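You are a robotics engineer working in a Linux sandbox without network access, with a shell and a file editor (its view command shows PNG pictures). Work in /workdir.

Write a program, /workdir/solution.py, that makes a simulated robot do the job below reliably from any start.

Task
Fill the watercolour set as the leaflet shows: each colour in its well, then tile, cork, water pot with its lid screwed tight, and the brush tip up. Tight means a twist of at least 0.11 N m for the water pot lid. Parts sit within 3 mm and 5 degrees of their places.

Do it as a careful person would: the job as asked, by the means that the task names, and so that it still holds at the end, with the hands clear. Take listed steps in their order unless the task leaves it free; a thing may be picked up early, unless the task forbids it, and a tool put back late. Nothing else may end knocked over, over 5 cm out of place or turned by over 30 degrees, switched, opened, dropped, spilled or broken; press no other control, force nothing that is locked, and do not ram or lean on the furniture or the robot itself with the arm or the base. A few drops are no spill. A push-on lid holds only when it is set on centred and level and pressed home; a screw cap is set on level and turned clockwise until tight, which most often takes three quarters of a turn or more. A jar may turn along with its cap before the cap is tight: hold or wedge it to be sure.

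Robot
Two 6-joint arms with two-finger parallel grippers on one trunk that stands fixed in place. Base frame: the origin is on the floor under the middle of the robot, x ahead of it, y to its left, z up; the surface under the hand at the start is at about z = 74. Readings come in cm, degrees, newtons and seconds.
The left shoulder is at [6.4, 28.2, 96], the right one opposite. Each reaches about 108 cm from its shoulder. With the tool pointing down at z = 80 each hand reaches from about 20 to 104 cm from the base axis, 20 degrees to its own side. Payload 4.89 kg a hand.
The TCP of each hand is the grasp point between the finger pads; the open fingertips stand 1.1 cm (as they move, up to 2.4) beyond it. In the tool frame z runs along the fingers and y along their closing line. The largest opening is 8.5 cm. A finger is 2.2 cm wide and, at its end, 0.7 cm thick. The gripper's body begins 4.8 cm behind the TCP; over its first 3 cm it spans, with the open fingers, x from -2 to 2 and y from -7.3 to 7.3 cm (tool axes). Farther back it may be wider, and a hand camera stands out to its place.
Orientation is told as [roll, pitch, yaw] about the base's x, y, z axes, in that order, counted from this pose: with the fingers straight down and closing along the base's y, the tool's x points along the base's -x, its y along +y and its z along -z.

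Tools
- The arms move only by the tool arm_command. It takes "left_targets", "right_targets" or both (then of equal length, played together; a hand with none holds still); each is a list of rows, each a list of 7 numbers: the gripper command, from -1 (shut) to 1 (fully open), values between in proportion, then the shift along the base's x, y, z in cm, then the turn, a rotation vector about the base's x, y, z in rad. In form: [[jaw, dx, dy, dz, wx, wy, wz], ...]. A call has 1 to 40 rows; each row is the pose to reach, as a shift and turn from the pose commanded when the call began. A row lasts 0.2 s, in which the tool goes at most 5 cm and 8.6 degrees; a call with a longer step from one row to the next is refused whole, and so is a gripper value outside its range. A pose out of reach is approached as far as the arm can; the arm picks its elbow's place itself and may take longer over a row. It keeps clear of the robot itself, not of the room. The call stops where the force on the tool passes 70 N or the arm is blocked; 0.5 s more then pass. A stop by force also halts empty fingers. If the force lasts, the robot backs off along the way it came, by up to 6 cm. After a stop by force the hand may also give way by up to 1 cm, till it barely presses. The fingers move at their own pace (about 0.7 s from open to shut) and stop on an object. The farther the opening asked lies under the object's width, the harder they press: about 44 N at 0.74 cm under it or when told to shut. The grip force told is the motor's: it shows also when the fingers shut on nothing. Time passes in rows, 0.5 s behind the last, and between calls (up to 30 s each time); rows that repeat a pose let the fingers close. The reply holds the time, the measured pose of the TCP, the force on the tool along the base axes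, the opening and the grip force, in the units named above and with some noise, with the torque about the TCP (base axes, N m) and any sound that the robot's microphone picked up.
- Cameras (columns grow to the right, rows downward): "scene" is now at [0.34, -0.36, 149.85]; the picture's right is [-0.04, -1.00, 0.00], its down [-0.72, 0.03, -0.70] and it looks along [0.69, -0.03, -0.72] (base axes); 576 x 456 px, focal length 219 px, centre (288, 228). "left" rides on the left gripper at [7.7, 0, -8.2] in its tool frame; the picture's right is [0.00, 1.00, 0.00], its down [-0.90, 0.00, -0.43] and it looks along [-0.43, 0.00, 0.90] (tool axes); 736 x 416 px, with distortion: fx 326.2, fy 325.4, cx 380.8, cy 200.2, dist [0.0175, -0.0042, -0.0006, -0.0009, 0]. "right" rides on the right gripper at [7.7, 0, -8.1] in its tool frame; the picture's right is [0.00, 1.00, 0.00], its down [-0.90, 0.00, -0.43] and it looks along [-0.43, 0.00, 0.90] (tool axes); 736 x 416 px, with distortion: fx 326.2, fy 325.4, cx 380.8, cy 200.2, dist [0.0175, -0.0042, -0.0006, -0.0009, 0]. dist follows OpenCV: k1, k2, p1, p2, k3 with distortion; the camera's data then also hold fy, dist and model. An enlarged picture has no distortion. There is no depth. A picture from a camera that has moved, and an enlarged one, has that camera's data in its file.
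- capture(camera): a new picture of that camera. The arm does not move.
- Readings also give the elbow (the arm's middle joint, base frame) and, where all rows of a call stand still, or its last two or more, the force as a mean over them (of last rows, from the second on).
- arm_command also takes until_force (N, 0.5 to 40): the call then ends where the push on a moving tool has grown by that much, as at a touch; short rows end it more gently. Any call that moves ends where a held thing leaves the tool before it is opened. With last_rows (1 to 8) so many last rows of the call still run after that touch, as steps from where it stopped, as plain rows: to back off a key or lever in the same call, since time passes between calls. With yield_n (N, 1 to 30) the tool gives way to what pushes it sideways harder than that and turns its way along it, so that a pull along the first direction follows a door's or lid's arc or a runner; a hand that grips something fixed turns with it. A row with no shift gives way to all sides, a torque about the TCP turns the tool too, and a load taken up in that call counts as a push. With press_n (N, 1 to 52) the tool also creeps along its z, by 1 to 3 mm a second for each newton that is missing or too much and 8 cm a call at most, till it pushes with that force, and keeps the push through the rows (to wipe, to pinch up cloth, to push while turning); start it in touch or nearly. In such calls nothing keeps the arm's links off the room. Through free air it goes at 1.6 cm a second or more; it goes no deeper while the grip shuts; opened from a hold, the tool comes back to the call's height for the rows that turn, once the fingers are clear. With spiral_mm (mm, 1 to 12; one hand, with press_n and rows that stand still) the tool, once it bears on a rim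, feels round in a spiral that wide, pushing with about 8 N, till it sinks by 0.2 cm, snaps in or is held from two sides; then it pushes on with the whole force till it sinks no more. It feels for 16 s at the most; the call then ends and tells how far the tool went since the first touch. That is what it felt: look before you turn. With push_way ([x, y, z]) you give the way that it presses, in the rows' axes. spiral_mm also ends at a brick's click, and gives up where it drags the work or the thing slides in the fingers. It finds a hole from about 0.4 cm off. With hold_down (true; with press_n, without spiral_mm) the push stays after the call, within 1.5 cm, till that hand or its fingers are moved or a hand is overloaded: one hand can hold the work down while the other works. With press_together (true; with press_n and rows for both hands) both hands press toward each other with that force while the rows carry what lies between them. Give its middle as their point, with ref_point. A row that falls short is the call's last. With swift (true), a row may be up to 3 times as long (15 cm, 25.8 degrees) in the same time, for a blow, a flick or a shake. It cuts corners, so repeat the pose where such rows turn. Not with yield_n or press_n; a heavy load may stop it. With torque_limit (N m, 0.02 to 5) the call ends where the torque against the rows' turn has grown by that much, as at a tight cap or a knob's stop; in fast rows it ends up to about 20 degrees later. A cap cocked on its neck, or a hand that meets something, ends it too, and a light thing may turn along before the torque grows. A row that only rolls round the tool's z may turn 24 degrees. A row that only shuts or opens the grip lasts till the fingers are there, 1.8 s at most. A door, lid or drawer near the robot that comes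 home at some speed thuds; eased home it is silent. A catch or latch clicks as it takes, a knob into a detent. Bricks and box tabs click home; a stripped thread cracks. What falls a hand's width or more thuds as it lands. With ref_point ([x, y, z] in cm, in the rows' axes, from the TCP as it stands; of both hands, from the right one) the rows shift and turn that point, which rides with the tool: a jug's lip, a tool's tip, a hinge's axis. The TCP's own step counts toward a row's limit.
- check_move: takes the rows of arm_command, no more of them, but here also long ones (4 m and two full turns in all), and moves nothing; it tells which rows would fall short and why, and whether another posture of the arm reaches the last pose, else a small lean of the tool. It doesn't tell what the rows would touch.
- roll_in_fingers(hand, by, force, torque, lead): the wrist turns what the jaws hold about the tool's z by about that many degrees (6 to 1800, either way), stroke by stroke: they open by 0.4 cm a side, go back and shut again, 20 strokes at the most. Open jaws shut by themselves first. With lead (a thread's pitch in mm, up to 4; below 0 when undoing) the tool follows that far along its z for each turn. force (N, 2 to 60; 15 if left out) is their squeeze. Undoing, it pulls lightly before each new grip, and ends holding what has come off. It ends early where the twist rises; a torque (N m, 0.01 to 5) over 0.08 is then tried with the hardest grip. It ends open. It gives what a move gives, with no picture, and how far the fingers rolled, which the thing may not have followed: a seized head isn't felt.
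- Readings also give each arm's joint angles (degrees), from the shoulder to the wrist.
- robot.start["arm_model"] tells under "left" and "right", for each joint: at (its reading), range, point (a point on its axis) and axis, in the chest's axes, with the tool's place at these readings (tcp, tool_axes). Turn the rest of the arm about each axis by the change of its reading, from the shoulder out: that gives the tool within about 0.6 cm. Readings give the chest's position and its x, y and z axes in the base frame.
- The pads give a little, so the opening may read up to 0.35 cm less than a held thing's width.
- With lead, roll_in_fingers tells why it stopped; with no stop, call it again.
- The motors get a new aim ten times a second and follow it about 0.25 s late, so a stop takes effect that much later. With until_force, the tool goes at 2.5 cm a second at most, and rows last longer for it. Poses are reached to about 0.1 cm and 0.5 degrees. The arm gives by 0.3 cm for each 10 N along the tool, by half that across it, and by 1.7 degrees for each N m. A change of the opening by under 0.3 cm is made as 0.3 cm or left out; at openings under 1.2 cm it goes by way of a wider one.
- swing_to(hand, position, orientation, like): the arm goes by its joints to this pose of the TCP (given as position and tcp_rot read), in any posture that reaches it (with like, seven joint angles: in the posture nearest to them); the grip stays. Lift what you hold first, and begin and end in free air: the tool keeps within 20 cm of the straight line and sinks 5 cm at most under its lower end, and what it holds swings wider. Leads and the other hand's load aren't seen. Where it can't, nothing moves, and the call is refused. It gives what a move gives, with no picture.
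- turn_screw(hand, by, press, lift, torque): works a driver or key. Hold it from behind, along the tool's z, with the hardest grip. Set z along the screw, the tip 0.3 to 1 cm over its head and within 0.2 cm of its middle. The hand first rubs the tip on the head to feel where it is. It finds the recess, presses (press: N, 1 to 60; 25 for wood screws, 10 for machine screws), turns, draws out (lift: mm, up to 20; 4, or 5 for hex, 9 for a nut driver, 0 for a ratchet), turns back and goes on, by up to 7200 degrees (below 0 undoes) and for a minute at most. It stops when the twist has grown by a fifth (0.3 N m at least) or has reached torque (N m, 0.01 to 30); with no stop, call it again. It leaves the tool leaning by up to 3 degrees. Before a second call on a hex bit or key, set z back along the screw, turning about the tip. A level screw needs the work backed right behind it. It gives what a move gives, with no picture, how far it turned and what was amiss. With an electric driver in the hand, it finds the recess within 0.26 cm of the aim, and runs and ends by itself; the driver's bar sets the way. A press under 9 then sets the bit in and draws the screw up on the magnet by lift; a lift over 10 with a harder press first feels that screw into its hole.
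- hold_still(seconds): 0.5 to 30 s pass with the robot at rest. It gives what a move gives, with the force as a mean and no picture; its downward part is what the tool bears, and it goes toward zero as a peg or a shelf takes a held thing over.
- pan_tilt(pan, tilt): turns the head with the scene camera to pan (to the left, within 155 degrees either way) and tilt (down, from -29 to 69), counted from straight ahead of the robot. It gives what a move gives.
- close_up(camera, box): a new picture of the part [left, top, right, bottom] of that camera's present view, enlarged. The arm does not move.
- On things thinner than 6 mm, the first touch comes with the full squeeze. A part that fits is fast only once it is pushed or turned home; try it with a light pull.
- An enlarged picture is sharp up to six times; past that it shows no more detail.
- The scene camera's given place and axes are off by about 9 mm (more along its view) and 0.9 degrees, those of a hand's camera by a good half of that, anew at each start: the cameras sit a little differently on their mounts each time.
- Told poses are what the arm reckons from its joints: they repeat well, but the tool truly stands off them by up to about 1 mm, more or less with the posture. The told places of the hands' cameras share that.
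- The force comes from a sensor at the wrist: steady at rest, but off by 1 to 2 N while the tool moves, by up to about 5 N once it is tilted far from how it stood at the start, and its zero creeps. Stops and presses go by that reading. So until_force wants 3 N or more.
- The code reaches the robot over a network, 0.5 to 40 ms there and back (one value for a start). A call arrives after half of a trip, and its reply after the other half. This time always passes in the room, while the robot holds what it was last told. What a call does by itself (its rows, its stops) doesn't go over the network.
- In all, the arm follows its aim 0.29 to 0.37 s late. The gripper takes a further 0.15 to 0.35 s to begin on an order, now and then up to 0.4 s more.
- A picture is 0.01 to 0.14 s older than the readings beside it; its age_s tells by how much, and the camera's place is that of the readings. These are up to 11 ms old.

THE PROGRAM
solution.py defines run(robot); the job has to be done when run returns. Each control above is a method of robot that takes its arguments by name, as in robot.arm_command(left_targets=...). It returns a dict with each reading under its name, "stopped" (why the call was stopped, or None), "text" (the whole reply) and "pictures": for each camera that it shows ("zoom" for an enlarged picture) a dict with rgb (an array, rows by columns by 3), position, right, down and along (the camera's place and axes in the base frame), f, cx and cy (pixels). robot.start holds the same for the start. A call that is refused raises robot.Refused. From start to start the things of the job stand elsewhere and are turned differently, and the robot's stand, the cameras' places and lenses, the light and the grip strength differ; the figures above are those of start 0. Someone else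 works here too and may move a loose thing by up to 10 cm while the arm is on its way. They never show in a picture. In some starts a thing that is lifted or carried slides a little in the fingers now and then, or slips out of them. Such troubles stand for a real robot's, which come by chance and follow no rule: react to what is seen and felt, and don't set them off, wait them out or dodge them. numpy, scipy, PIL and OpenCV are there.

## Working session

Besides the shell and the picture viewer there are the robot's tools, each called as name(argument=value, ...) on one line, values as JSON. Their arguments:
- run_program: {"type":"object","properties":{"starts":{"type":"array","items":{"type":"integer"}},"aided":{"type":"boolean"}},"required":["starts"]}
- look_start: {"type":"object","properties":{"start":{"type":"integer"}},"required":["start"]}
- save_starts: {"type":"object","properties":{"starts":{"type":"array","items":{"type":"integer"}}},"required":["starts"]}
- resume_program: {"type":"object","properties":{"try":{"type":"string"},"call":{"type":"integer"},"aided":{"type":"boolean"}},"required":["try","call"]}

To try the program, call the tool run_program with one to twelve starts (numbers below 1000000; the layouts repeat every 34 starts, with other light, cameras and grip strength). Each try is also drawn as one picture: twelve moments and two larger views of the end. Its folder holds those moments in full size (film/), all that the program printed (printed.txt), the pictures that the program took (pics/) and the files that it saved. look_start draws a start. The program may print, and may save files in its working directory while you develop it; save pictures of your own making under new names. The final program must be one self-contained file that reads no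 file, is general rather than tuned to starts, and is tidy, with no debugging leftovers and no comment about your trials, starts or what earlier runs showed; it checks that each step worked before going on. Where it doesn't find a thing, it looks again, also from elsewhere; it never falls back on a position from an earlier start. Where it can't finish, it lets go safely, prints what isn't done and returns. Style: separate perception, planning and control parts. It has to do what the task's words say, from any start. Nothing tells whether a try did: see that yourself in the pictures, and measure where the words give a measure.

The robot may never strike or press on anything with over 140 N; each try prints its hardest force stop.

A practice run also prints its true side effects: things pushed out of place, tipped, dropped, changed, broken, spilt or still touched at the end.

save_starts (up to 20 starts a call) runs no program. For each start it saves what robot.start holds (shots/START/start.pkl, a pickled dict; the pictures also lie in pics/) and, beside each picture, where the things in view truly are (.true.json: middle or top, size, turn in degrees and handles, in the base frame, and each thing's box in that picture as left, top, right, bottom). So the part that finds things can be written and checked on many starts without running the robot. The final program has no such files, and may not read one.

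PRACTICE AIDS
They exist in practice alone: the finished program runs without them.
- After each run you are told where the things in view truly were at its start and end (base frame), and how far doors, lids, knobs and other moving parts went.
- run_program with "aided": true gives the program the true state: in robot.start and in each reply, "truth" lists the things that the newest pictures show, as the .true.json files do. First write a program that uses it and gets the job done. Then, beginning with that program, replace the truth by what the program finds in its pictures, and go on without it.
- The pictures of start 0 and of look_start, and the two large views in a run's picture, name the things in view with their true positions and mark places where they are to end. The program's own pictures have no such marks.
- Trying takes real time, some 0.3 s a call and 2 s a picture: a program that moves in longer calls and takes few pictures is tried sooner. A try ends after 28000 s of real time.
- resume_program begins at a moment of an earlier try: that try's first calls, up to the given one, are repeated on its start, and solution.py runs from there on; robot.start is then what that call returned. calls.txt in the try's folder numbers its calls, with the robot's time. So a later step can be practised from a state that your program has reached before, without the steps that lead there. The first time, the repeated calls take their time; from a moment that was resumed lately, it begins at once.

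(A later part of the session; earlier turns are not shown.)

View /workdir/pics/m.png

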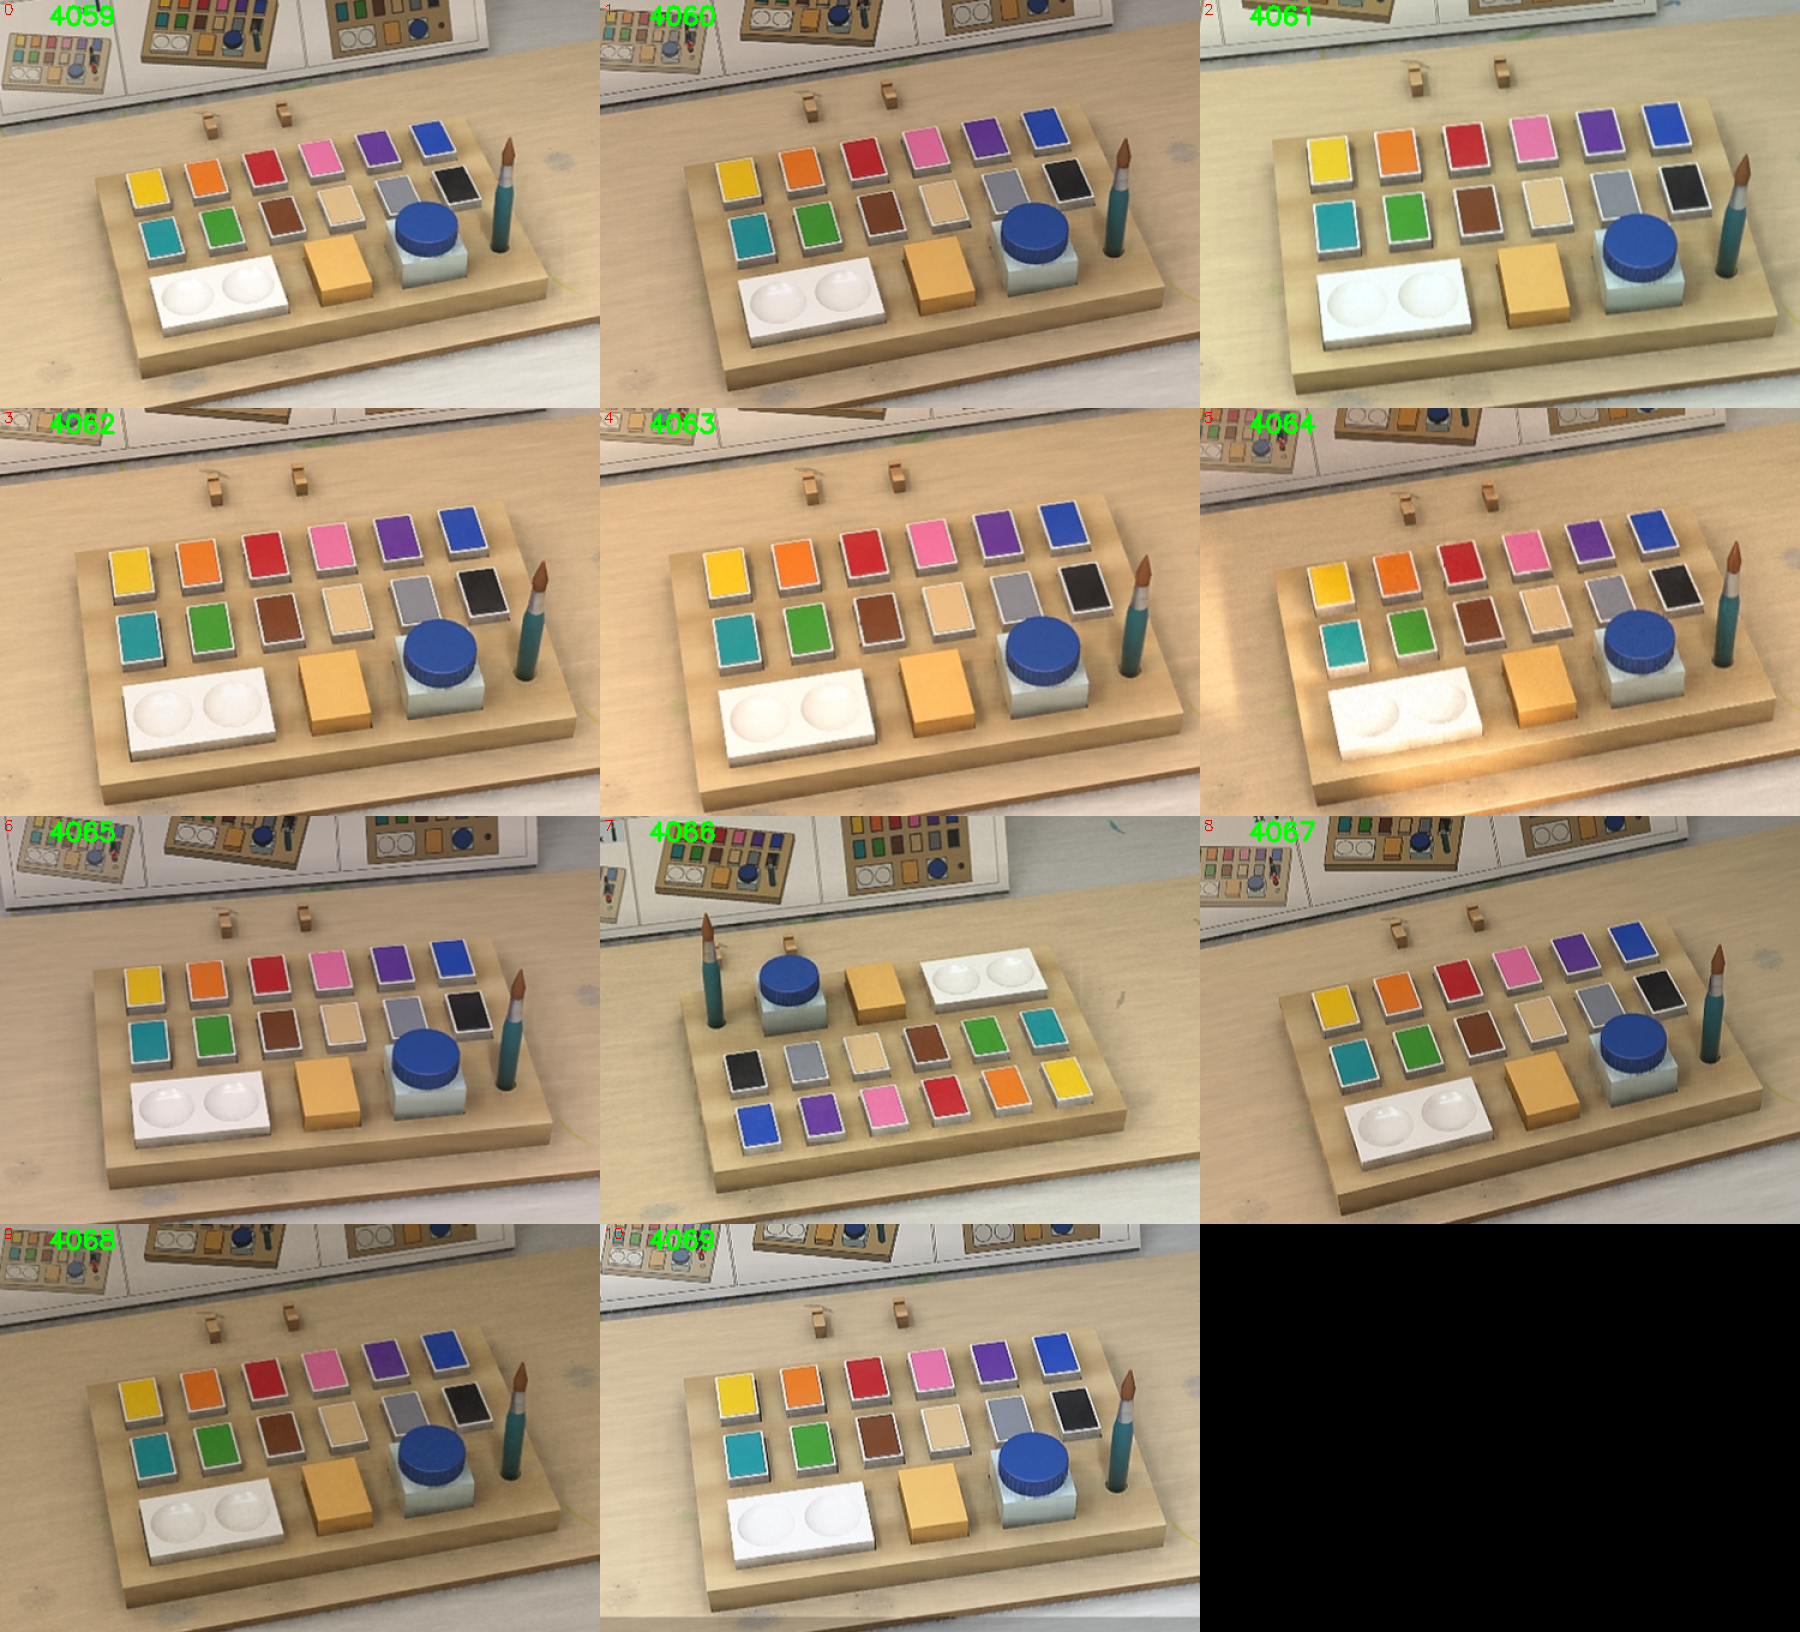

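run_program(starts=[4070,4071,4072,4073,4074,4075,4076,4077,4078,4079,4080])

```text
start 4070: the program ran to its end; ended at 616 s after 329 calls; force stops 0; side effects: none; picture: runs/057_start4070/film.png
truly, at the start (base frame, cm): pan holder middle [74.6, -17.0, 76.0], turned -90.0 degrees; yellow paint pan middle [61.6, -50.1, 75.2], turned 0.0 degrees; orange paint pan middle [69.2, 25.9, 74.8], turned -33.0 degrees; red paint pan middle [71.7, -59.5, 74.8], turned -32.0 degrees; pink paint pan middle [50.2, -3.6, 74.8], turned 41.0 degrees; purple paint pan middle [59.2, -32.6, 74.8], turned 172.0 degrees; blue paint pan middle [66.4, 16.6, 75.7], turned -35.0 degrees; teal paint pan middle [78.7, 6.2, 75.7], turned -127.0 degrees; green paint pan middle [55.4, -47.5, 74.8], turned 37.0 degrees; brown paint pan middle [78.9, 11.6, 75.7], turned -109.0 degrees; beige paint pan middle [79.7, -59.4, 74.8], turned -131.0 degrees; grey paint pan middle [75.6, -37.0, 75.7], turned -91.0 degrees; black paint pan middle [52.3, 12.8, 74.8], turned -147.0 degrees; mixing tile middle [88.4, 16.9, 75.7], turned -50.0 degrees; cork dabbing block middle [90.2, 3.7, 76.0], turned -17.0 degrees; square water pot middle [88.4, -49.3, 76.9], turned -176.0 degrees
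truly, at the end (base frame, cm): pan holder middle [74.6, -17.0, 76.0], turned -90.0 degrees; yellow paint pan middle [81.0, -6.0, 77.2], turned 90.0 degrees; orange paint pan middle [81.1, -10.4, 77.2], turned -90.0 degrees; red paint pan middle [81.1, -14.8, 77.2], turned -90.0 degrees; pink paint pan middle [81.0, -19.2, 77.2], turned 90.0 degrees; purple paint pan middle [81.0, -23.7, 77.2], turned 90.0 degrees; blue paint pan middle [81.1, -28.0, 77.2], turned -90.0 degrees; teal paint pan middle [75.5, -6.1, 77.2], turned -90.0 degrees; green paint pan middle [75.4, -10.5, 77.2], turned 90.0 degrees; brown paint pan middle [75.4, -14.8, 77.2], turned -89.0 degrees; beige paint pan middle [75.5, -19.3, 77.2], turned -90.0 degrees; grey paint pan middle [75.4, -23.6, 77.2], turned -89.0 degrees; black paint pan middle [75.4, -28.1, 77.2], turned 90.0 degrees; mixing tile middle [69.0, -8.8, 77.2], turned -90.0 degrees; cork dabbing block middle [69.0, -17.2, 77.5], turned -90.0 degrees; square water pot middle [69.0, -23.6, 78.4], turned 179.0 degrees
The set is filled.

start 4071: the program ran to its end; ended at 703 s after 373 calls; force stops 0; side effects: none; picture: runs/057_start4071/film.png
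truly, at the start (base frame, cm): pan holder middle [79.6, -22.0, 76.0], turned -90.0 degrees; yellow paint pan middle [55.7, -35.5, 74.8], turned 54.0 degrees; orange paint pan middle [97.0, 15.7, 75.7], turned 176.0 degrees; red paint pan middle [93.9, -50.1, 75.7], turned -72.0 degrees; pink paint pan middle [59.1, -6.7, 74.8], turned -36.0 degrees; purple paint pan middle [52.9, -53.3, 74.8], turned -45.0 degrees; blue paint pan middle [77.1, 15.9, 75.7], turned -122.0 degrees; teal paint pan middle [85.6, 0.0, 75.7], turned 63.0 degrees; green paint pan middle [72.2, -41.5, 75.7], turned -83.0 degrees; brown paint pan middle [90.0, 15.4, 75.7], turned 164.0 degrees; beige paint pan middle [79.7, -60.3, 75.7], turned 21.0 degrees; grey paint pan middle [80.6, -42.0, 75.7], turned -91.0 degrees; black paint pan middle [66.9, 4.9, 75.4], turned -92.0 degrees; mixing tile middle [99.7, 7.9, 75.4], turned -87.0 degrees; cork dabbing block middle [94.2, -7.2, 76.0], turned 149.0 degrees; square water pot middle [85.3, -53.3, 76.9], turned -69.0 degrees
truly, at the end (base frame, cm): pan holder middle [79.7, -22.0, 76.0], turned -90.0 degrees; yellow paint pan middle [86.0, -10.9, 77.2], turned 90.0 degrees; orange paint pan middle [86.0, -15.4, 77.2], turned 90.0 degrees; red paint pan middle [86.0, -19.8, 77.2], turned -90.0 degrees; pink paint pan middle [86.1, -24.2, 77.2], turned -89.0 degrees; purple paint pan middle [86.1, -28.6, 77.2], turned -90.0 degrees; blue paint pan middle [86.0, -33.0, 77.2], turned -90.0 degrees; teal paint pan middle [80.4, -11.0, 77.2], turned 90.0 degrees; green paint pan middle [80.4, -15.4, 77.2], turned -90.0 degrees; brown paint pan middle [80.5, -19.8, 77.2], turned 90.0 degrees; beige paint pan middle [80.5, -24.2, 77.2],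 turned 90.0 degrees; grey paint pan middle [80.5, -28.6, 77.2], turned -90.0 degrees; black paint pan middle [80.4, -33.0, 77.2], turned -90.0 degrees; mixing tile middle [74.0, -13.8, 77.2], turned -90.0 degrees; cork dabbing block middle [74.1, -22.2, 77.5], turned 90.0 degrees; square water pot middle [74.1, -28.6, 78.4], turned -91.0 degrees
brown: the part isn't where it was measured; looking again
The set is filled.

start 4072: the program ran to its end; ended at 735 s after 364 calls; force stops 0; side effects: none; picture: runs/057_start4072/film.png
truly, at the start (base frame, cm): pan holder middle [79.6, -7.0, 76.0], turned -90.0 degrees; yellow paint pan middle [61.4, -41.6, 74.8], turned 48.0 degrees; orange paint pan middle [81.3, 30.0, 75.7], turned 29.0 degrees; red paint pan middle [87.1, -42.0, 75.7], turned -123.0 degrees; pink paint pan middle [60.5, -0.8, 74.8], turned -173.0 degrees; purple paint pan middle [72.5, -41.9, 75.7], turned 121.0 degrees; blue paint pan middle [57.8, 21.9, 74.8], turned -28.0 degrees; teal paint pan middle [89.9, 14.8, 75.7], turned 2.0 degrees; green paint pan middle [66.0, -32.9, 75.3], turned 119.0 degrees; brown paint pan middle [92.8, 32.5, 75.7], turned 94.0 degrees; beige paint pan middle [97.1, -42.7, 75.7], turned 16.0 degrees; grey paint pan middle [93.7, -20.3, 75.7], turned -103.0 degrees; black paint pan middle [74.4, 32.1, 75.7], turned -81.0 degrees; mixing tile middle [82.6, 20.7, 75.7], turned 78.0 degrees; cork dabbing block middle [94.0, 4.2, 76.0], turned 48.0 degrees; square water pot middle [94.6, -33.0, 76.9], turned 166.0 degrees
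truly, at the end (base frame, cm): pan holder middle [79.6, -6.9, 76.0], turned -90.0 degrees; yellow paint pan middle [86.0, 4.0, 77.2], turned 90.0 degrees; orange paint pan middle [86.0, -0.4, 77.2], turned 90.0 degrees; red paint pan middle [86.0, -4.7, 77.2], turned -90.0 degrees; pink paint pan middle [86.0, -9.2, 77.2], turned 90.0 degrees; purple paint pan middle [86.0, -13.5, 77.2], turned 90.0 degrees; blue paint pan middle [86.0, -17.9, 77.2], turned -90.0 degrees; teal paint pan middle [80.4, 4.1, 77.2], turned 90.0 degrees; green paint pan middle [80.4, -0.4, 77.2], turned 90.0 degrees; brown paint pan middle [80.4, -4.8, 77.2], turned 90.0 degrees; beige paint pan middle [80.4, -9.2, 77.2], turned 90.0 degrees; grey paint pan middle [80.4, -13.5, 77.2], turned -90.0 degrees; black paint pan middle [80.4, -17.9, 77.2], turned -90.0 degrees; mixing tile middle [74.0, 1.2, 77.2], turned -90.0 degrees; cork dabbing block middle [73.9, -7.2, 77.5], turned 90.0 degrees; square water pot middle [74.0, -13.5, 78.4], turned 179.0 degrees
pot: the part doesn't show in the fingers; looking again
The set is filled.

start 4073: the program ran to its end; ended at 682 s after 355 calls; force stops 0; side effects: none; picture: runs/057_start4073/film.png
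truly, at the start (base frame, cm): pan holder middle [69.6, -12.0, 76.0], turned -90.0 degrees; yellow paint pan middle [56.3, -26.2, 75.3], turned -53.0 degrees; orange paint pan middle [70.3, 30.0, 75.3], turned 23.0 degrees; red paint pan middle [89.5, -38.5, 75.4], turned 129.0 degrees; pink paint pan middle [48.0, 7.7, 74.8], turned 71.0 degrees; purple paint pan middle [48.8, -34.9, 74.8], turned 32.0 degrees; blue paint pan middle [67.7, 19.6, 75.7], turned 6.0 degrees; teal paint pan middle [77.3, 9.6, 75.7], turned -76.0 degrees; green paint pan middle [56.1, -48.3, 75.3], turned 159.0 degrees; brown paint pan middle [75.7, 21.5, 75.7], turned -125.0 degrees; beige paint pan middle [83.0, -54.5, 74.8], turned 46.0 degrees; grey paint pan middle [84.7, -24.7, 75.7], turned -145.0 degrees; black paint pan middle [65.6, 13.1, 75.7], turned 28.0 degrees; mixing tile middle [85.9, 23.0, 75.7], turned -86.0 degrees; cork dabbing block middle [85.0, 5.5, 76.0], turned -101.0 degrees; square water pot middle [73.8, -34.8, 76.9], turned -172.0 degrees
truly, at the end (base frame, cm): pan holder middle [69.7, -11.9, 76.0], turned -90.0 degrees; yellow paint pan middle [76.1, -0.9, 77.2], turned -90.0 degrees; orange paint pan middle [76.2, -5.3, 77.2], turned 90.0 degrees; red paint pan middle [76.1, -9.7, 77.2], turned 90.0 degrees; pink paint pan middle [76.2, -14.1, 77.2], turned 91.0 degrees; purple paint pan middle [76.2, -18.5, 77.2], turned 90.0 degrees; blue paint pan middle [76.2, -22.9, 77.2], turned -90.0 degrees; teal paint pan middle [70.5, -0.9, 77.2], turned -90.0 degrees; green paint pan middle [70.5, -5.4, 77.2], turned -90.0 degrees; brown paint pan middle [70.5, -9.8, 77.2], turned -90.0 degrees; beige paint pan middle [70.6, -14.1, 77.2], turned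 90.0 degrees; grey paint pan middle [70.5, -18.5, 77.2], turned -90.0 degrees; black paint pan middle [70.6, -22.9, 77.2], turned -90.0 degrees; mixing tile middle [64.1, -3.7, 77.2], turned -90.0 degrees; cork dabbing block middle [64.2, -12.1, 77.5], turned -90.0 degrees; square water pot middle [64.2, -18.5, 78.4], turned 180.0 degrees
orange: the hand didn't arrive (stopped in row 11 (left hand): the held thing left the tool; the commanded pose is now the measured one); looking again
The set is filled.

start 4074: the program ran to its end; ended at 763 s after 376 calls; force stops 0; side effects: none; picture: runs/057_start4074/film.png
truly, at the start (base frame, cm): pan holder middle [79.6, -12.0, 76.0], turned -90.0 degrees; yellow paint pan middle [61.9, -44.4, 74.8], turned -51.0 degrees; orange paint pan middle [86.6, 24.1, 75.7], turned -17.0 degrees; red paint pan middle [96.9, -44.7, 75.7], turned -124.0 degrees; pink paint pan middle [66.4, -6.7, 75.2], turned 174.0 degrees; purple paint pan middle [62.8, -28.9, 74.8], turned 147.0 degrees; blue paint pan middle [73.6, 29.2, 75.4], turned 156.0 degrees; teal paint pan middle [80.6, 8.0, 75.7], turned -94.0 degrees; green paint pan middle [61.4, -35.0, 74.8], turned -62.0 degrees; brown paint pan middle [81.5, 15.3, 75.7], turned 7.0 degrees; beige paint pan middle [71.8, -54.6, 74.8], turned -7.0 degrees; grey paint pan middle [94.6, -21.2, 75.7], turned -88.0 degrees; black paint pan middle [69.7, 20.8, 75.7], turned -51.0 degrees; mixing tile middle [97.0, 23.3, 75.7], turned 21.0 degrees; cork dabbing block middle [89.8, 10.7, 76.0], turned -62.0 degrees; square water pot middle [84.6, -54.9, 76.0], turned 174.0 degrees
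truly, at the end (base frame, cm): pan holder middle [79.7, -12.1, 76.0], turned -90.0 degrees; yellow paint pan middle [86.0, -1.0, 77.2], turned -90.0 degrees; orange paint pan middle [86.1, -5.5, 77.2], turned -90.0 degrees; red paint pan middle [86.1, -9.8, 77.2], turned -90.0 degrees; pink paint pan middle [86.0, -14.3, 77.2], turned -90.0 degrees; purple paint pan middle [86.0, -18.6, 77.2], turned 90.0 degrees; blue paint pan middle [86.0, -23.0, 77.2], turned 90.0 degrees; teal paint pan middle [80.5, -1.0, 77.2], turned -90.0 degrees; green paint pan middle [80.5, -5.4, 77.2], turned -90.0 degrees; brown paint pan middle [80.4, -9.8, 77.2], turned 90.0 degrees; beige paint pan middle [80.4, -14.2, 77.2], turned 90.0 degrees; grey paint pan middle [80.4, -18.6, 77.2], turned -90.0 degrees; black paint pan middle [80.5, -23.0, 77.2], turned -90.0 degrees; mixing tile middle [74.1, -3.8, 77.2], turned -90.0 degrees; cork dabbing block middle [74.0, -12.3, 77.5], turned -90.0 degrees; square water pot middle [74.1, -18.7, 78.4], turned 179.0 degrees
blue: the hand didn't arrive (stopped in row 14 (right hand): the held thing left the tool; the commanded pose is now the measured one); looking again
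The set is filled.

start 4075: the program ran to its end; ended at 655 s after 359 calls; force stops 0; side effects: none; picture: runs/057_start4075/film.png
truly, at the start (base frame, cm): pan holder middle [59.6, -12.0, 76.0], turned -90.0 degrees; yellow paint pan middle [52.2, -31.0, 75.7], turned 95.0 degrees; orange paint pan middle [54.6, 30.8, 74.8], turned 173.0 degrees; red paint pan middle [55.1, -53.2, 75.4], turned 146.0 degrees; pink paint pan middle [37.3, 2.9, 74.8], turned -100.0 degrees; purple paint pan middle [36.2, -27.3, 74.8], turned 6.0 degrees; blue paint pan middle [46.3, 26.1, 75.2], turned 176.0 degrees; teal paint pan middle [65.7, 6.9, 75.7], turned -48.0 degrees; green paint pan middle [49.4, -48.5, 75.7], turned 18.0 degrees; brown paint pan middle [62.1, 17.5, 75.7], turned 129.0 degrees; beige paint pan middle [66.8, -38.3, 75.7], turned -125.0 degrees; grey paint pan middle [76.5, -30.4, 75.7], turned 142.0 degrees; black paint pan middle [55.8, 17.5, 75.7], turned 165.0 degrees; mixing tile middle [74.8, 17.7, 75.7], turned 7.0 degrees; cork dabbing block middle [75.7, 6.0, 76.0], turned -51.0 degrees; square water pot middle [76.0, -49.7, 76.9], turned 65.0 degrees
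truly, at the end (base frame, cm): pan holder middle [59.6, -12.0, 76.0], turned -90.0 degrees; yellow paint pan middle [66.0, -0.9, 77.2], turned 90.0 degrees; orange paint pan middle [66.1, -5.4, 77.2], turned 90.0 degrees; red paint pan middle [66.1, -9.7, 77.2], turned -90.0 degrees; pink paint pan middle [66.1, -14.2, 77.2], turned -90.0 degrees; purple paint pan middle [66.0, -18.6, 77.2], turned 90.0 degrees; blue paint pan middle [66.1, -23.0, 77.2], turned 90.0 degrees; teal paint pan middle [60.4, -0.9, 77.2], turned -90.0 degrees; green paint pan middle [60.4, -5.3, 77.2], turned 90.0 degrees; brown paint pan middle [60.4, -9.7, 77.2], turned 90.0 degrees; beige paint pan middle [60.5, -14.1, 77.2], turned -90.0 degrees; grey paint pan middle [60.5, -18.5, 77.2], turned 90.0 degrees; black paint pan middle [60.4, -22.9, 77.2], turned 90.0 degrees; mixing tile middle [54.1, -3.7, 77.2], turned -90.0 degrees; cork dabbing block middle [54.1, -12.1, 77.5], turned -90.0 degrees; square water pot middle [54.0, -18.6, 78.4], turned 89.0 degrees
brown: the part isn't where it was measured; looking again
The set is filled.

start 4076: the program ran to its end; ended at 702 s after 356 calls; force stops 0; side effects: none; picture: runs/057_start4076/film.png
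truly, at the start (base frame, cm): pan holder middle [79.6, -7.0, 76.0], turned -90.0 degrees; yellow paint pan middle [73.7, -43.6, 75.7], turned -68.0 degrees; orange paint pan middle [99.7, 17.2, 75.2], turned -1.0 degrees; red paint pan middle [88.8, -32.8, 75.7], turned -149.0 degrees; pink paint pan middle [76.5, 13.0, 75.7], turned 107.0 degrees; purple paint pan middle [57.3, -24.1, 74.8], turned -9.0 degrees; blue paint pan middle [70.0, 26.4, 75.7], turned -104.0 degrees; teal paint pan middle [85.0, 11.5, 75.7], turned 138.0 degrees; green paint pan middle [66.1, -38.7, 74.8], turned 6.0 degrees; brown paint pan middle [89.5, 33.6, 75.5], turned 45.0 degrees; beige paint pan middle [87.2, -46.0, 75.7], turned -172.0 degrees; grey paint pan middle [94.2, -26.4, 75.7], turned -11.0 degrees; black paint pan middle [77.9, 22.3, 75.7], turned 104.0 degrees; mixing tile middle [95.9, 27.7, 75.7], turned -86.0 degrees; cork dabbing block middle [93.9, -19.3, 76.0], turned 157.0 degrees; square water pot middle [98.3, -35.9, 76.9], turned 14.0 degrees
truly, at the end (base frame, cm): pan holder middle [79.6, -7.0, 76.0], turned -90.0 degrees; yellow paint pan middle [86.1, 4.0, 77.2], turned -90.0 degrees; orange paint pan middle [86.0, -0.4, 77.2], turned -90.0 degrees; red paint pan middle [86.0, -4.8, 77.2], turned -90.0 degrees; pink paint pan middle [86.1, -9.2, 77.2], turned 90.0 degrees; purple paint pan middle [86.1, -13.6, 77.2], turned -89.0 degrees; blue paint pan middle [86.1, -18.0, 77.2], turned -90.0 degrees; teal paint pan middle [80.4, 3.9, 77.2], turned 90.0 degrees; green paint pan middle [80.5, -0.4, 77.2], turned 90.0 degrees; brown paint pan middle [80.5, -4.8, 77.2], turned 91.0 degrees; beige paint pan middle [80.4, -9.2, 77.2], turned -90.0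 degrees; grey paint pan middle [80.4, -13.6, 77.2], turned -90.0 degrees; black paint pan middle [80.5, -18.0, 77.2], turned 90.0 degrees; mixing tile middle [74.0, 1.2, 77.2], turned -90.0 degrees; cork dabbing block middle [74.0, -7.2, 77.5], turned 90.0 degrees; square water pot middle [74.0, -13.6, 78.4], turned -1.0 degrees
The set is filled.

start 4077: the program ran to its end; ended at 727 s after 386 calls; force stops 0; side effects: none; picture: runs/057_start4077/film.png
truly, at the start (base frame, cm): pan holder middle [74.6, -12.0, 76.0], turned -90.0 degrees; yellow paint pan middle [64.7, -37.0, 75.7], turned 128.0 degrees; orange paint pan middle [92.1, 19.1, 75.7], turned 124.0 degrees; red paint pan middle [84.6, -49.9, 75.7], turned -27.0 degrees; pink paint pan middle [51.7, 0.9, 74.8], turned 6.0 degrees; purple paint pan middle [51.5, -33.0, 74.8], turned 16.0 degrees; blue paint pan middle [69.3, 24.0, 75.7], turned 179.0 degrees; teal paint pan middle [88.1, -2.5, 75.7], turned -38.0 degrees; green paint pan middle [56.6, -26.4, 74.8], turned -115.0 degrees; brown paint pan middle [74.8, 19.3, 75.7], turned 19.0 degrees; beige paint pan middle [73.7, -54.7, 74.8], turned -9.0 degrees; grey paint pan middle [90.6, -25.7, 75.7], turned -179.0 degrees; black paint pan middle [64.5, 13.0, 75.7], turned -25.0 degrees; mixing tile middle [82.5, 23.1, 75.7], turned 87.0 degrees; cork dabbing block middle [86.7, 10.8, 76.0], turned 91.0 degrees; square water pot middle [94.7, -45.0, 76.7], turned 117.0 degrees
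truly, at the end (base frame, cm): pan holder middle [74.6, -12.1, 76.0], turned -90.0 degrees; yellow paint pan middle [81.0, -1.1, 77.2], turned 90.0 degrees; orange paint pan middle [81.0, -5.4, 77.2], turned 90.0 degrees; red paint pan middle [81.0, -9.9, 77.2], turned -90.0 degrees; pink paint pan middle [81.0, -14.2, 77.2], turned -89.0 degrees; purple paint pan middle [80.9, -18.7, 77.2], turned 90.0 degrees; blue paint pan middle [81.0, -23.0, 77.2], turned 90.0 degrees; teal paint pan middle [75.4, -1.1, 77.2], turned -90.0 degrees; green paint pan middle [75.4, -5.5, 77.2], turned -90.0 degrees; brown paint pan middle [75.4, -9.9, 77.2], turned 90.0 degrees; beige paint pan middle [75.4, -14.3, 77.2], turned 90.0 degrees; grey paint pan middle [75.4, -18.7, 77.2], turned 90.0 degrees; black paint pan middle [75.4, -23.1, 77.2], turned -90.0 degrees; mixing tile middle [69.0, -3.9, 77.2], turned 90.0 degrees; cork dabbing block middle [68.9, -12.3, 77.5], turned 90.0 degrees; square water pot middle [69.0, -18.7, 78.4], turned 89.0 degrees
blue: the part isn't where it was measured; looking again
brown: the hand didn't arrive (stopped in row 13 (left hand): the held thing left the tool; the commanded pose is now the measured one); looking again
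grey: the hand didn't arrive (stopped in row 4 (right hand): the held thing left the tool; the commanded pose is now the measured one); looking again
The set is filled.

start 4078: the program ran to its end; ended at 725 s after 371 calls; force stops 0; side effects: none; picture: runs/057_start4078/film.png
truly, at the start (base frame, cm): pan holder middle [79.6, -12.0, 76.0], turned -90.0 degrees; yellow paint pan middle [70.3, -37.0, 75.7], turned -57.0 degrees; orange paint pan middle [81.3, 26.3, 75.7], turned -155.0 degrees; red paint pan middle [88.9, -46.5, 75.7], turned 131.0 degrees; pink paint pan middle [65.0, -1.6, 74.8], turned 129.0 degrees; purple paint pan middle [58.1, -25.7, 74.8], turned -107.0 degrees; blue paint pan middle [75.5, 21.8, 75.7], turned -55.0 degrees; teal paint pan middle [80.6, 8.0, 75.7], turned -94.0 degrees; green paint pan middle [52.1, -34.2, 74.8], turned 106.0 degrees; brown paint pan middle [81.9, 19.0, 75.7], turned -172.0 degrees; beige paint pan middle [86.3, -40.1, 75.7], turned 71.0 degrees; grey paint pan middle [93.2, -26.2, 75.7], turned 65.0 degrees; black paint pan middle [72.0, 29.3, 75.2], turned 93.0 degrees; mixing tile middle [93.6, 23.5, 75.7], turned -64.0 degrees; cork dabbing block middle [93.8, 10.1, 76.0], turned -173.0 degrees; square water pot middle [76.0, -54.8, 76.0], turned 85.0 degrees
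truly, at the end (base frame, cm): pan holder middle [79.6, -11.9, 76.0], turned -90.0 degrees; yellow paint pan middle [86.0, -1.0, 77.2], turned -90.0 degrees; orange paint pan middle [86.1, -5.3, 77.2], turned -90.0 degrees; red paint pan middle [86.0, -9.8, 77.2], turned 90.0 degrees; pink paint pan middle [86.0, -14.1, 77.2], turned 90.0 degrees; purple paint pan middle [86.0, -18.5, 77.2], turned -90.0 degrees; blue paint pan middle [85.9, -22.9, 77.2], turned -90.0 degrees; teal paint pan middle [80.4, -0.9, 77.2], turned -90.0 degrees; green paint pan middle [80.4, -5.4, 77.2], turned 90.0 degrees; brown paint pan middle [80.4, -9.7, 77.2], turned -90.0 degrees; beige paint pan middle [80.4, -14.2, 77.2], turned 90.0 degrees; grey paint pan middle [80.4, -18.5, 77.2], turned 90.0 degrees; black paint pan middle [80.3, -22.9, 77.2], turned 90.0 degrees; mixing tile middle [74.1, -3.7, 77.2], turned -90.0 degrees; cork dabbing block middle [74.0, -12.1, 77.5], turned 90.0 degrees; square water pot middle [74.0, -18.5, 78.4], turned 89.0 degrees
The set is filled.

start 4079: the program ran to its end; ended at 677 s after 360 calls; force stops 0; side effects: none; picture: runs/057_start4079/film.png
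truly, at the start (base frame, cm): pan holder middle [69.6, -17.0, 76.0], turned -90.0 degrees; yellow paint pan middle [64.3, -48.2, 75.7], turned 167.0 degrees; orange paint pan middle [87.7, 8.6, 75.7], turned 5.0 degrees; red paint pan middle [74.1, -59.5, 74.8], turned -7.0 degrees; pink paint pan middle [51.6, -1.8, 74.8], turned -73.0 degrees; purple paint pan middle [60.4, -37.7, 75.7], turned 176.0 degrees; blue paint pan middle [65.4, 15.7, 75.7], turned -166.0 degrees; teal paint pan middle [75.4, 1.6, 75.7], turned -162.0 degrees; green paint pan middle [56.4, -51.8, 75.3], turned -165.0 degrees; brown paint pan middle [73.6, 21.7, 75.7], turned 105.0 degrees; beige paint pan middle [74.4, -50.3, 75.7], turned -23.0 degrees; grey paint pan middle [85.9, -32.3, 75.7], turned 141.0 degrees; black paint pan middle [67.4, 22.3, 75.7], turned 97.0 degrees; mixing tile middle [73.7, 11.2, 75.7], turned -98.0 degrees; cork dabbing block middle [82.0, 4.8, 76.0], turned -93.0 degrees; square water pot middle [89.5, -52.6, 76.8], turned 70.0 degrees
truly, at the end (base frame, cm): pan holder middle [69.6, -17.1, 76.0], turned -90.0 degrees; yellow paint pan middle [76.0, -6.1, 77.2], turned -90.0 degrees; orange paint pan middle [76.0, -10.5, 77.2], turned -90.0 degrees; red paint pan middle [76.0, -14.9, 77.2], turned 90.0 degrees; pink paint pan middle [76.0, -19.2, 77.2], turned -90.0 degrees; purple paint pan middle [76.0, -23.6, 77.2], turned -90.0 degrees; blue paint pan middle [76.0, -28.0, 77.2], turned 90.0 degrees; teal paint pan middle [70.4, -6.1, 77.2], turned 90.0 degrees; green paint pan middle [70.4, -10.5, 77.2], turned -90.0 degrees; brown paint pan middle [70.5, -14.8, 77.2], turned 90.0 degrees; beige paint pan middle [70.4, -19.3, 77.2], turned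 -90.0 degrees; grey paint pan middle [70.4, -23.7, 77.2], turned 90.0 degrees; black paint pan middle [70.4, -28.0, 77.2], turned 90.0 degrees; mixing tile middle [64.1, -8.9, 77.2], turned -90.0 degrees; cork dabbing block middle [64.0, -17.3, 77.5], turned -90.0 degrees; square water pot middle [64.0, -23.7, 78.4], turned 89.0 degrees
purple: the part isn't where it was measured; looking again
The set is filled.

start 4080: the program ran to its end; ended at 687 s after 346 calls; force stops 0; side effects: none; picture: runs/057_start4080/film.png
truly, at the start (base frame, cm): pan holder middle [79.6, -7.0, 76.0], turned -90.0 degrees; yellow paint pan middle [62.3, -22.0, 74.8], turned -135.0 degrees; orange paint pan middle [70.2, 35.3, 74.8], turned 50.0 degrees; red paint pan middle [66.8, -48.8, 74.8], turned 32.0 degrees; pink paint pan middle [56.4, 3.0, 74.8], turned -101.0 degrees; purple paint pan middle [67.7, -41.3, 75.7], turned 174.0 degrees; blue paint pan middle [66.1, 18.1, 75.3], turned 124.0 degrees; teal paint pan middle [81.9, 13.5, 75.7], turned -82.0 degrees; green paint pan middle [74.8, -39.8, 75.7], turned -178.0 degrees; brown paint pan middle [80.9, 35.4, 74.8], turned -126.0 degrees; beige paint pan middle [87.3, -47.7, 75.5], turned -53.0 degrees; grey paint pan middle [92.7, -18.5, 75.7], turned 75.0 degrees; black paint pan middle [78.7, 27.1, 75.7], turned 4.0 degrees; mixing tile middle [91.8, 26.0, 75.7], turned -112.0 degrees; cork dabbing block middle [91.7, 14.6, 76.0], turned 14.0 degrees; square water pot middle [82.8, -33.2, 76.9], turned -160.0 degrees
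truly, at the end (base frame, cm): pan holder middle [79.5, -6.9, 76.0], turned -90.0 degrees; yellow paint pan middle [86.0, 4.0, 77.2], turned -90.0 degrees; orange paint pan middle [86.0, -0.4, 77.2], turned 90.0 degrees; red paint pan middle [85.9, -4.8, 77.2], turned 90.0 degrees; pink paint pan middle [85.9, -9.2, 77.2], turned -91.0 degrees; purple paint pan middle [85.9, -13.6, 77.2], turned -90.0 degrees; blue paint pan middle [85.9, -18.0, 77.2], turned 89.0 degrees; teal paint pan middle [80.4, 4.1, 77.2], turned -91.0 degrees; green paint pan middle [80.3, -0.3, 77.2], turned -90.0 degrees; brown paint pan middle [80.3, -4.8, 77.2], turned -90.0 degrees; beige paint pan middle [80.3, -9.1, 77.2], turned -90.0 degrees; grey paint pan middle [80.3, -13.5, 77.2], turned 90.0 degrees; black paint pan middle [80.3, -17.9, 77.2], turned 90.0 degrees; mixing tile middle [73.9, 1.3, 77.2], turned 90.0 degrees; cork dabbing block middle [73.9, -7.2, 77.5], turned 90.0 degrees; square water pot middle [73.9, -13.5, 78.4], turned -91.0 degrees
pot: the part isn't where it was seen; looking again
The set is filled.
```

```bash
cd /workdir; python3 dev/ends.py 057; python3 dev/lidh.py 057; md5sum solution.py dev/solution_055.txt
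```

```text
057 4070:+0.5mm(0.96) 4071:+0.3mm(0.98) 4072:+0.9mm(0.96) 4073:+0.5mm(0.95) 4074:+0.3mm(0.98) 4075:+0.2mm(0.96) 4076:+0.4mm(0.96) 4077:+0.6mm(0.96) 4078:+0.5mm(0.96) 4079:+0.6mm(0.98) 4080:+1.0mm(0.98)
00b0c62c8dd341b116909d4d69a7595c  solution.py
00b0c62c8dd341b116909d4d69a7595c  dev/solution_055.txt
```

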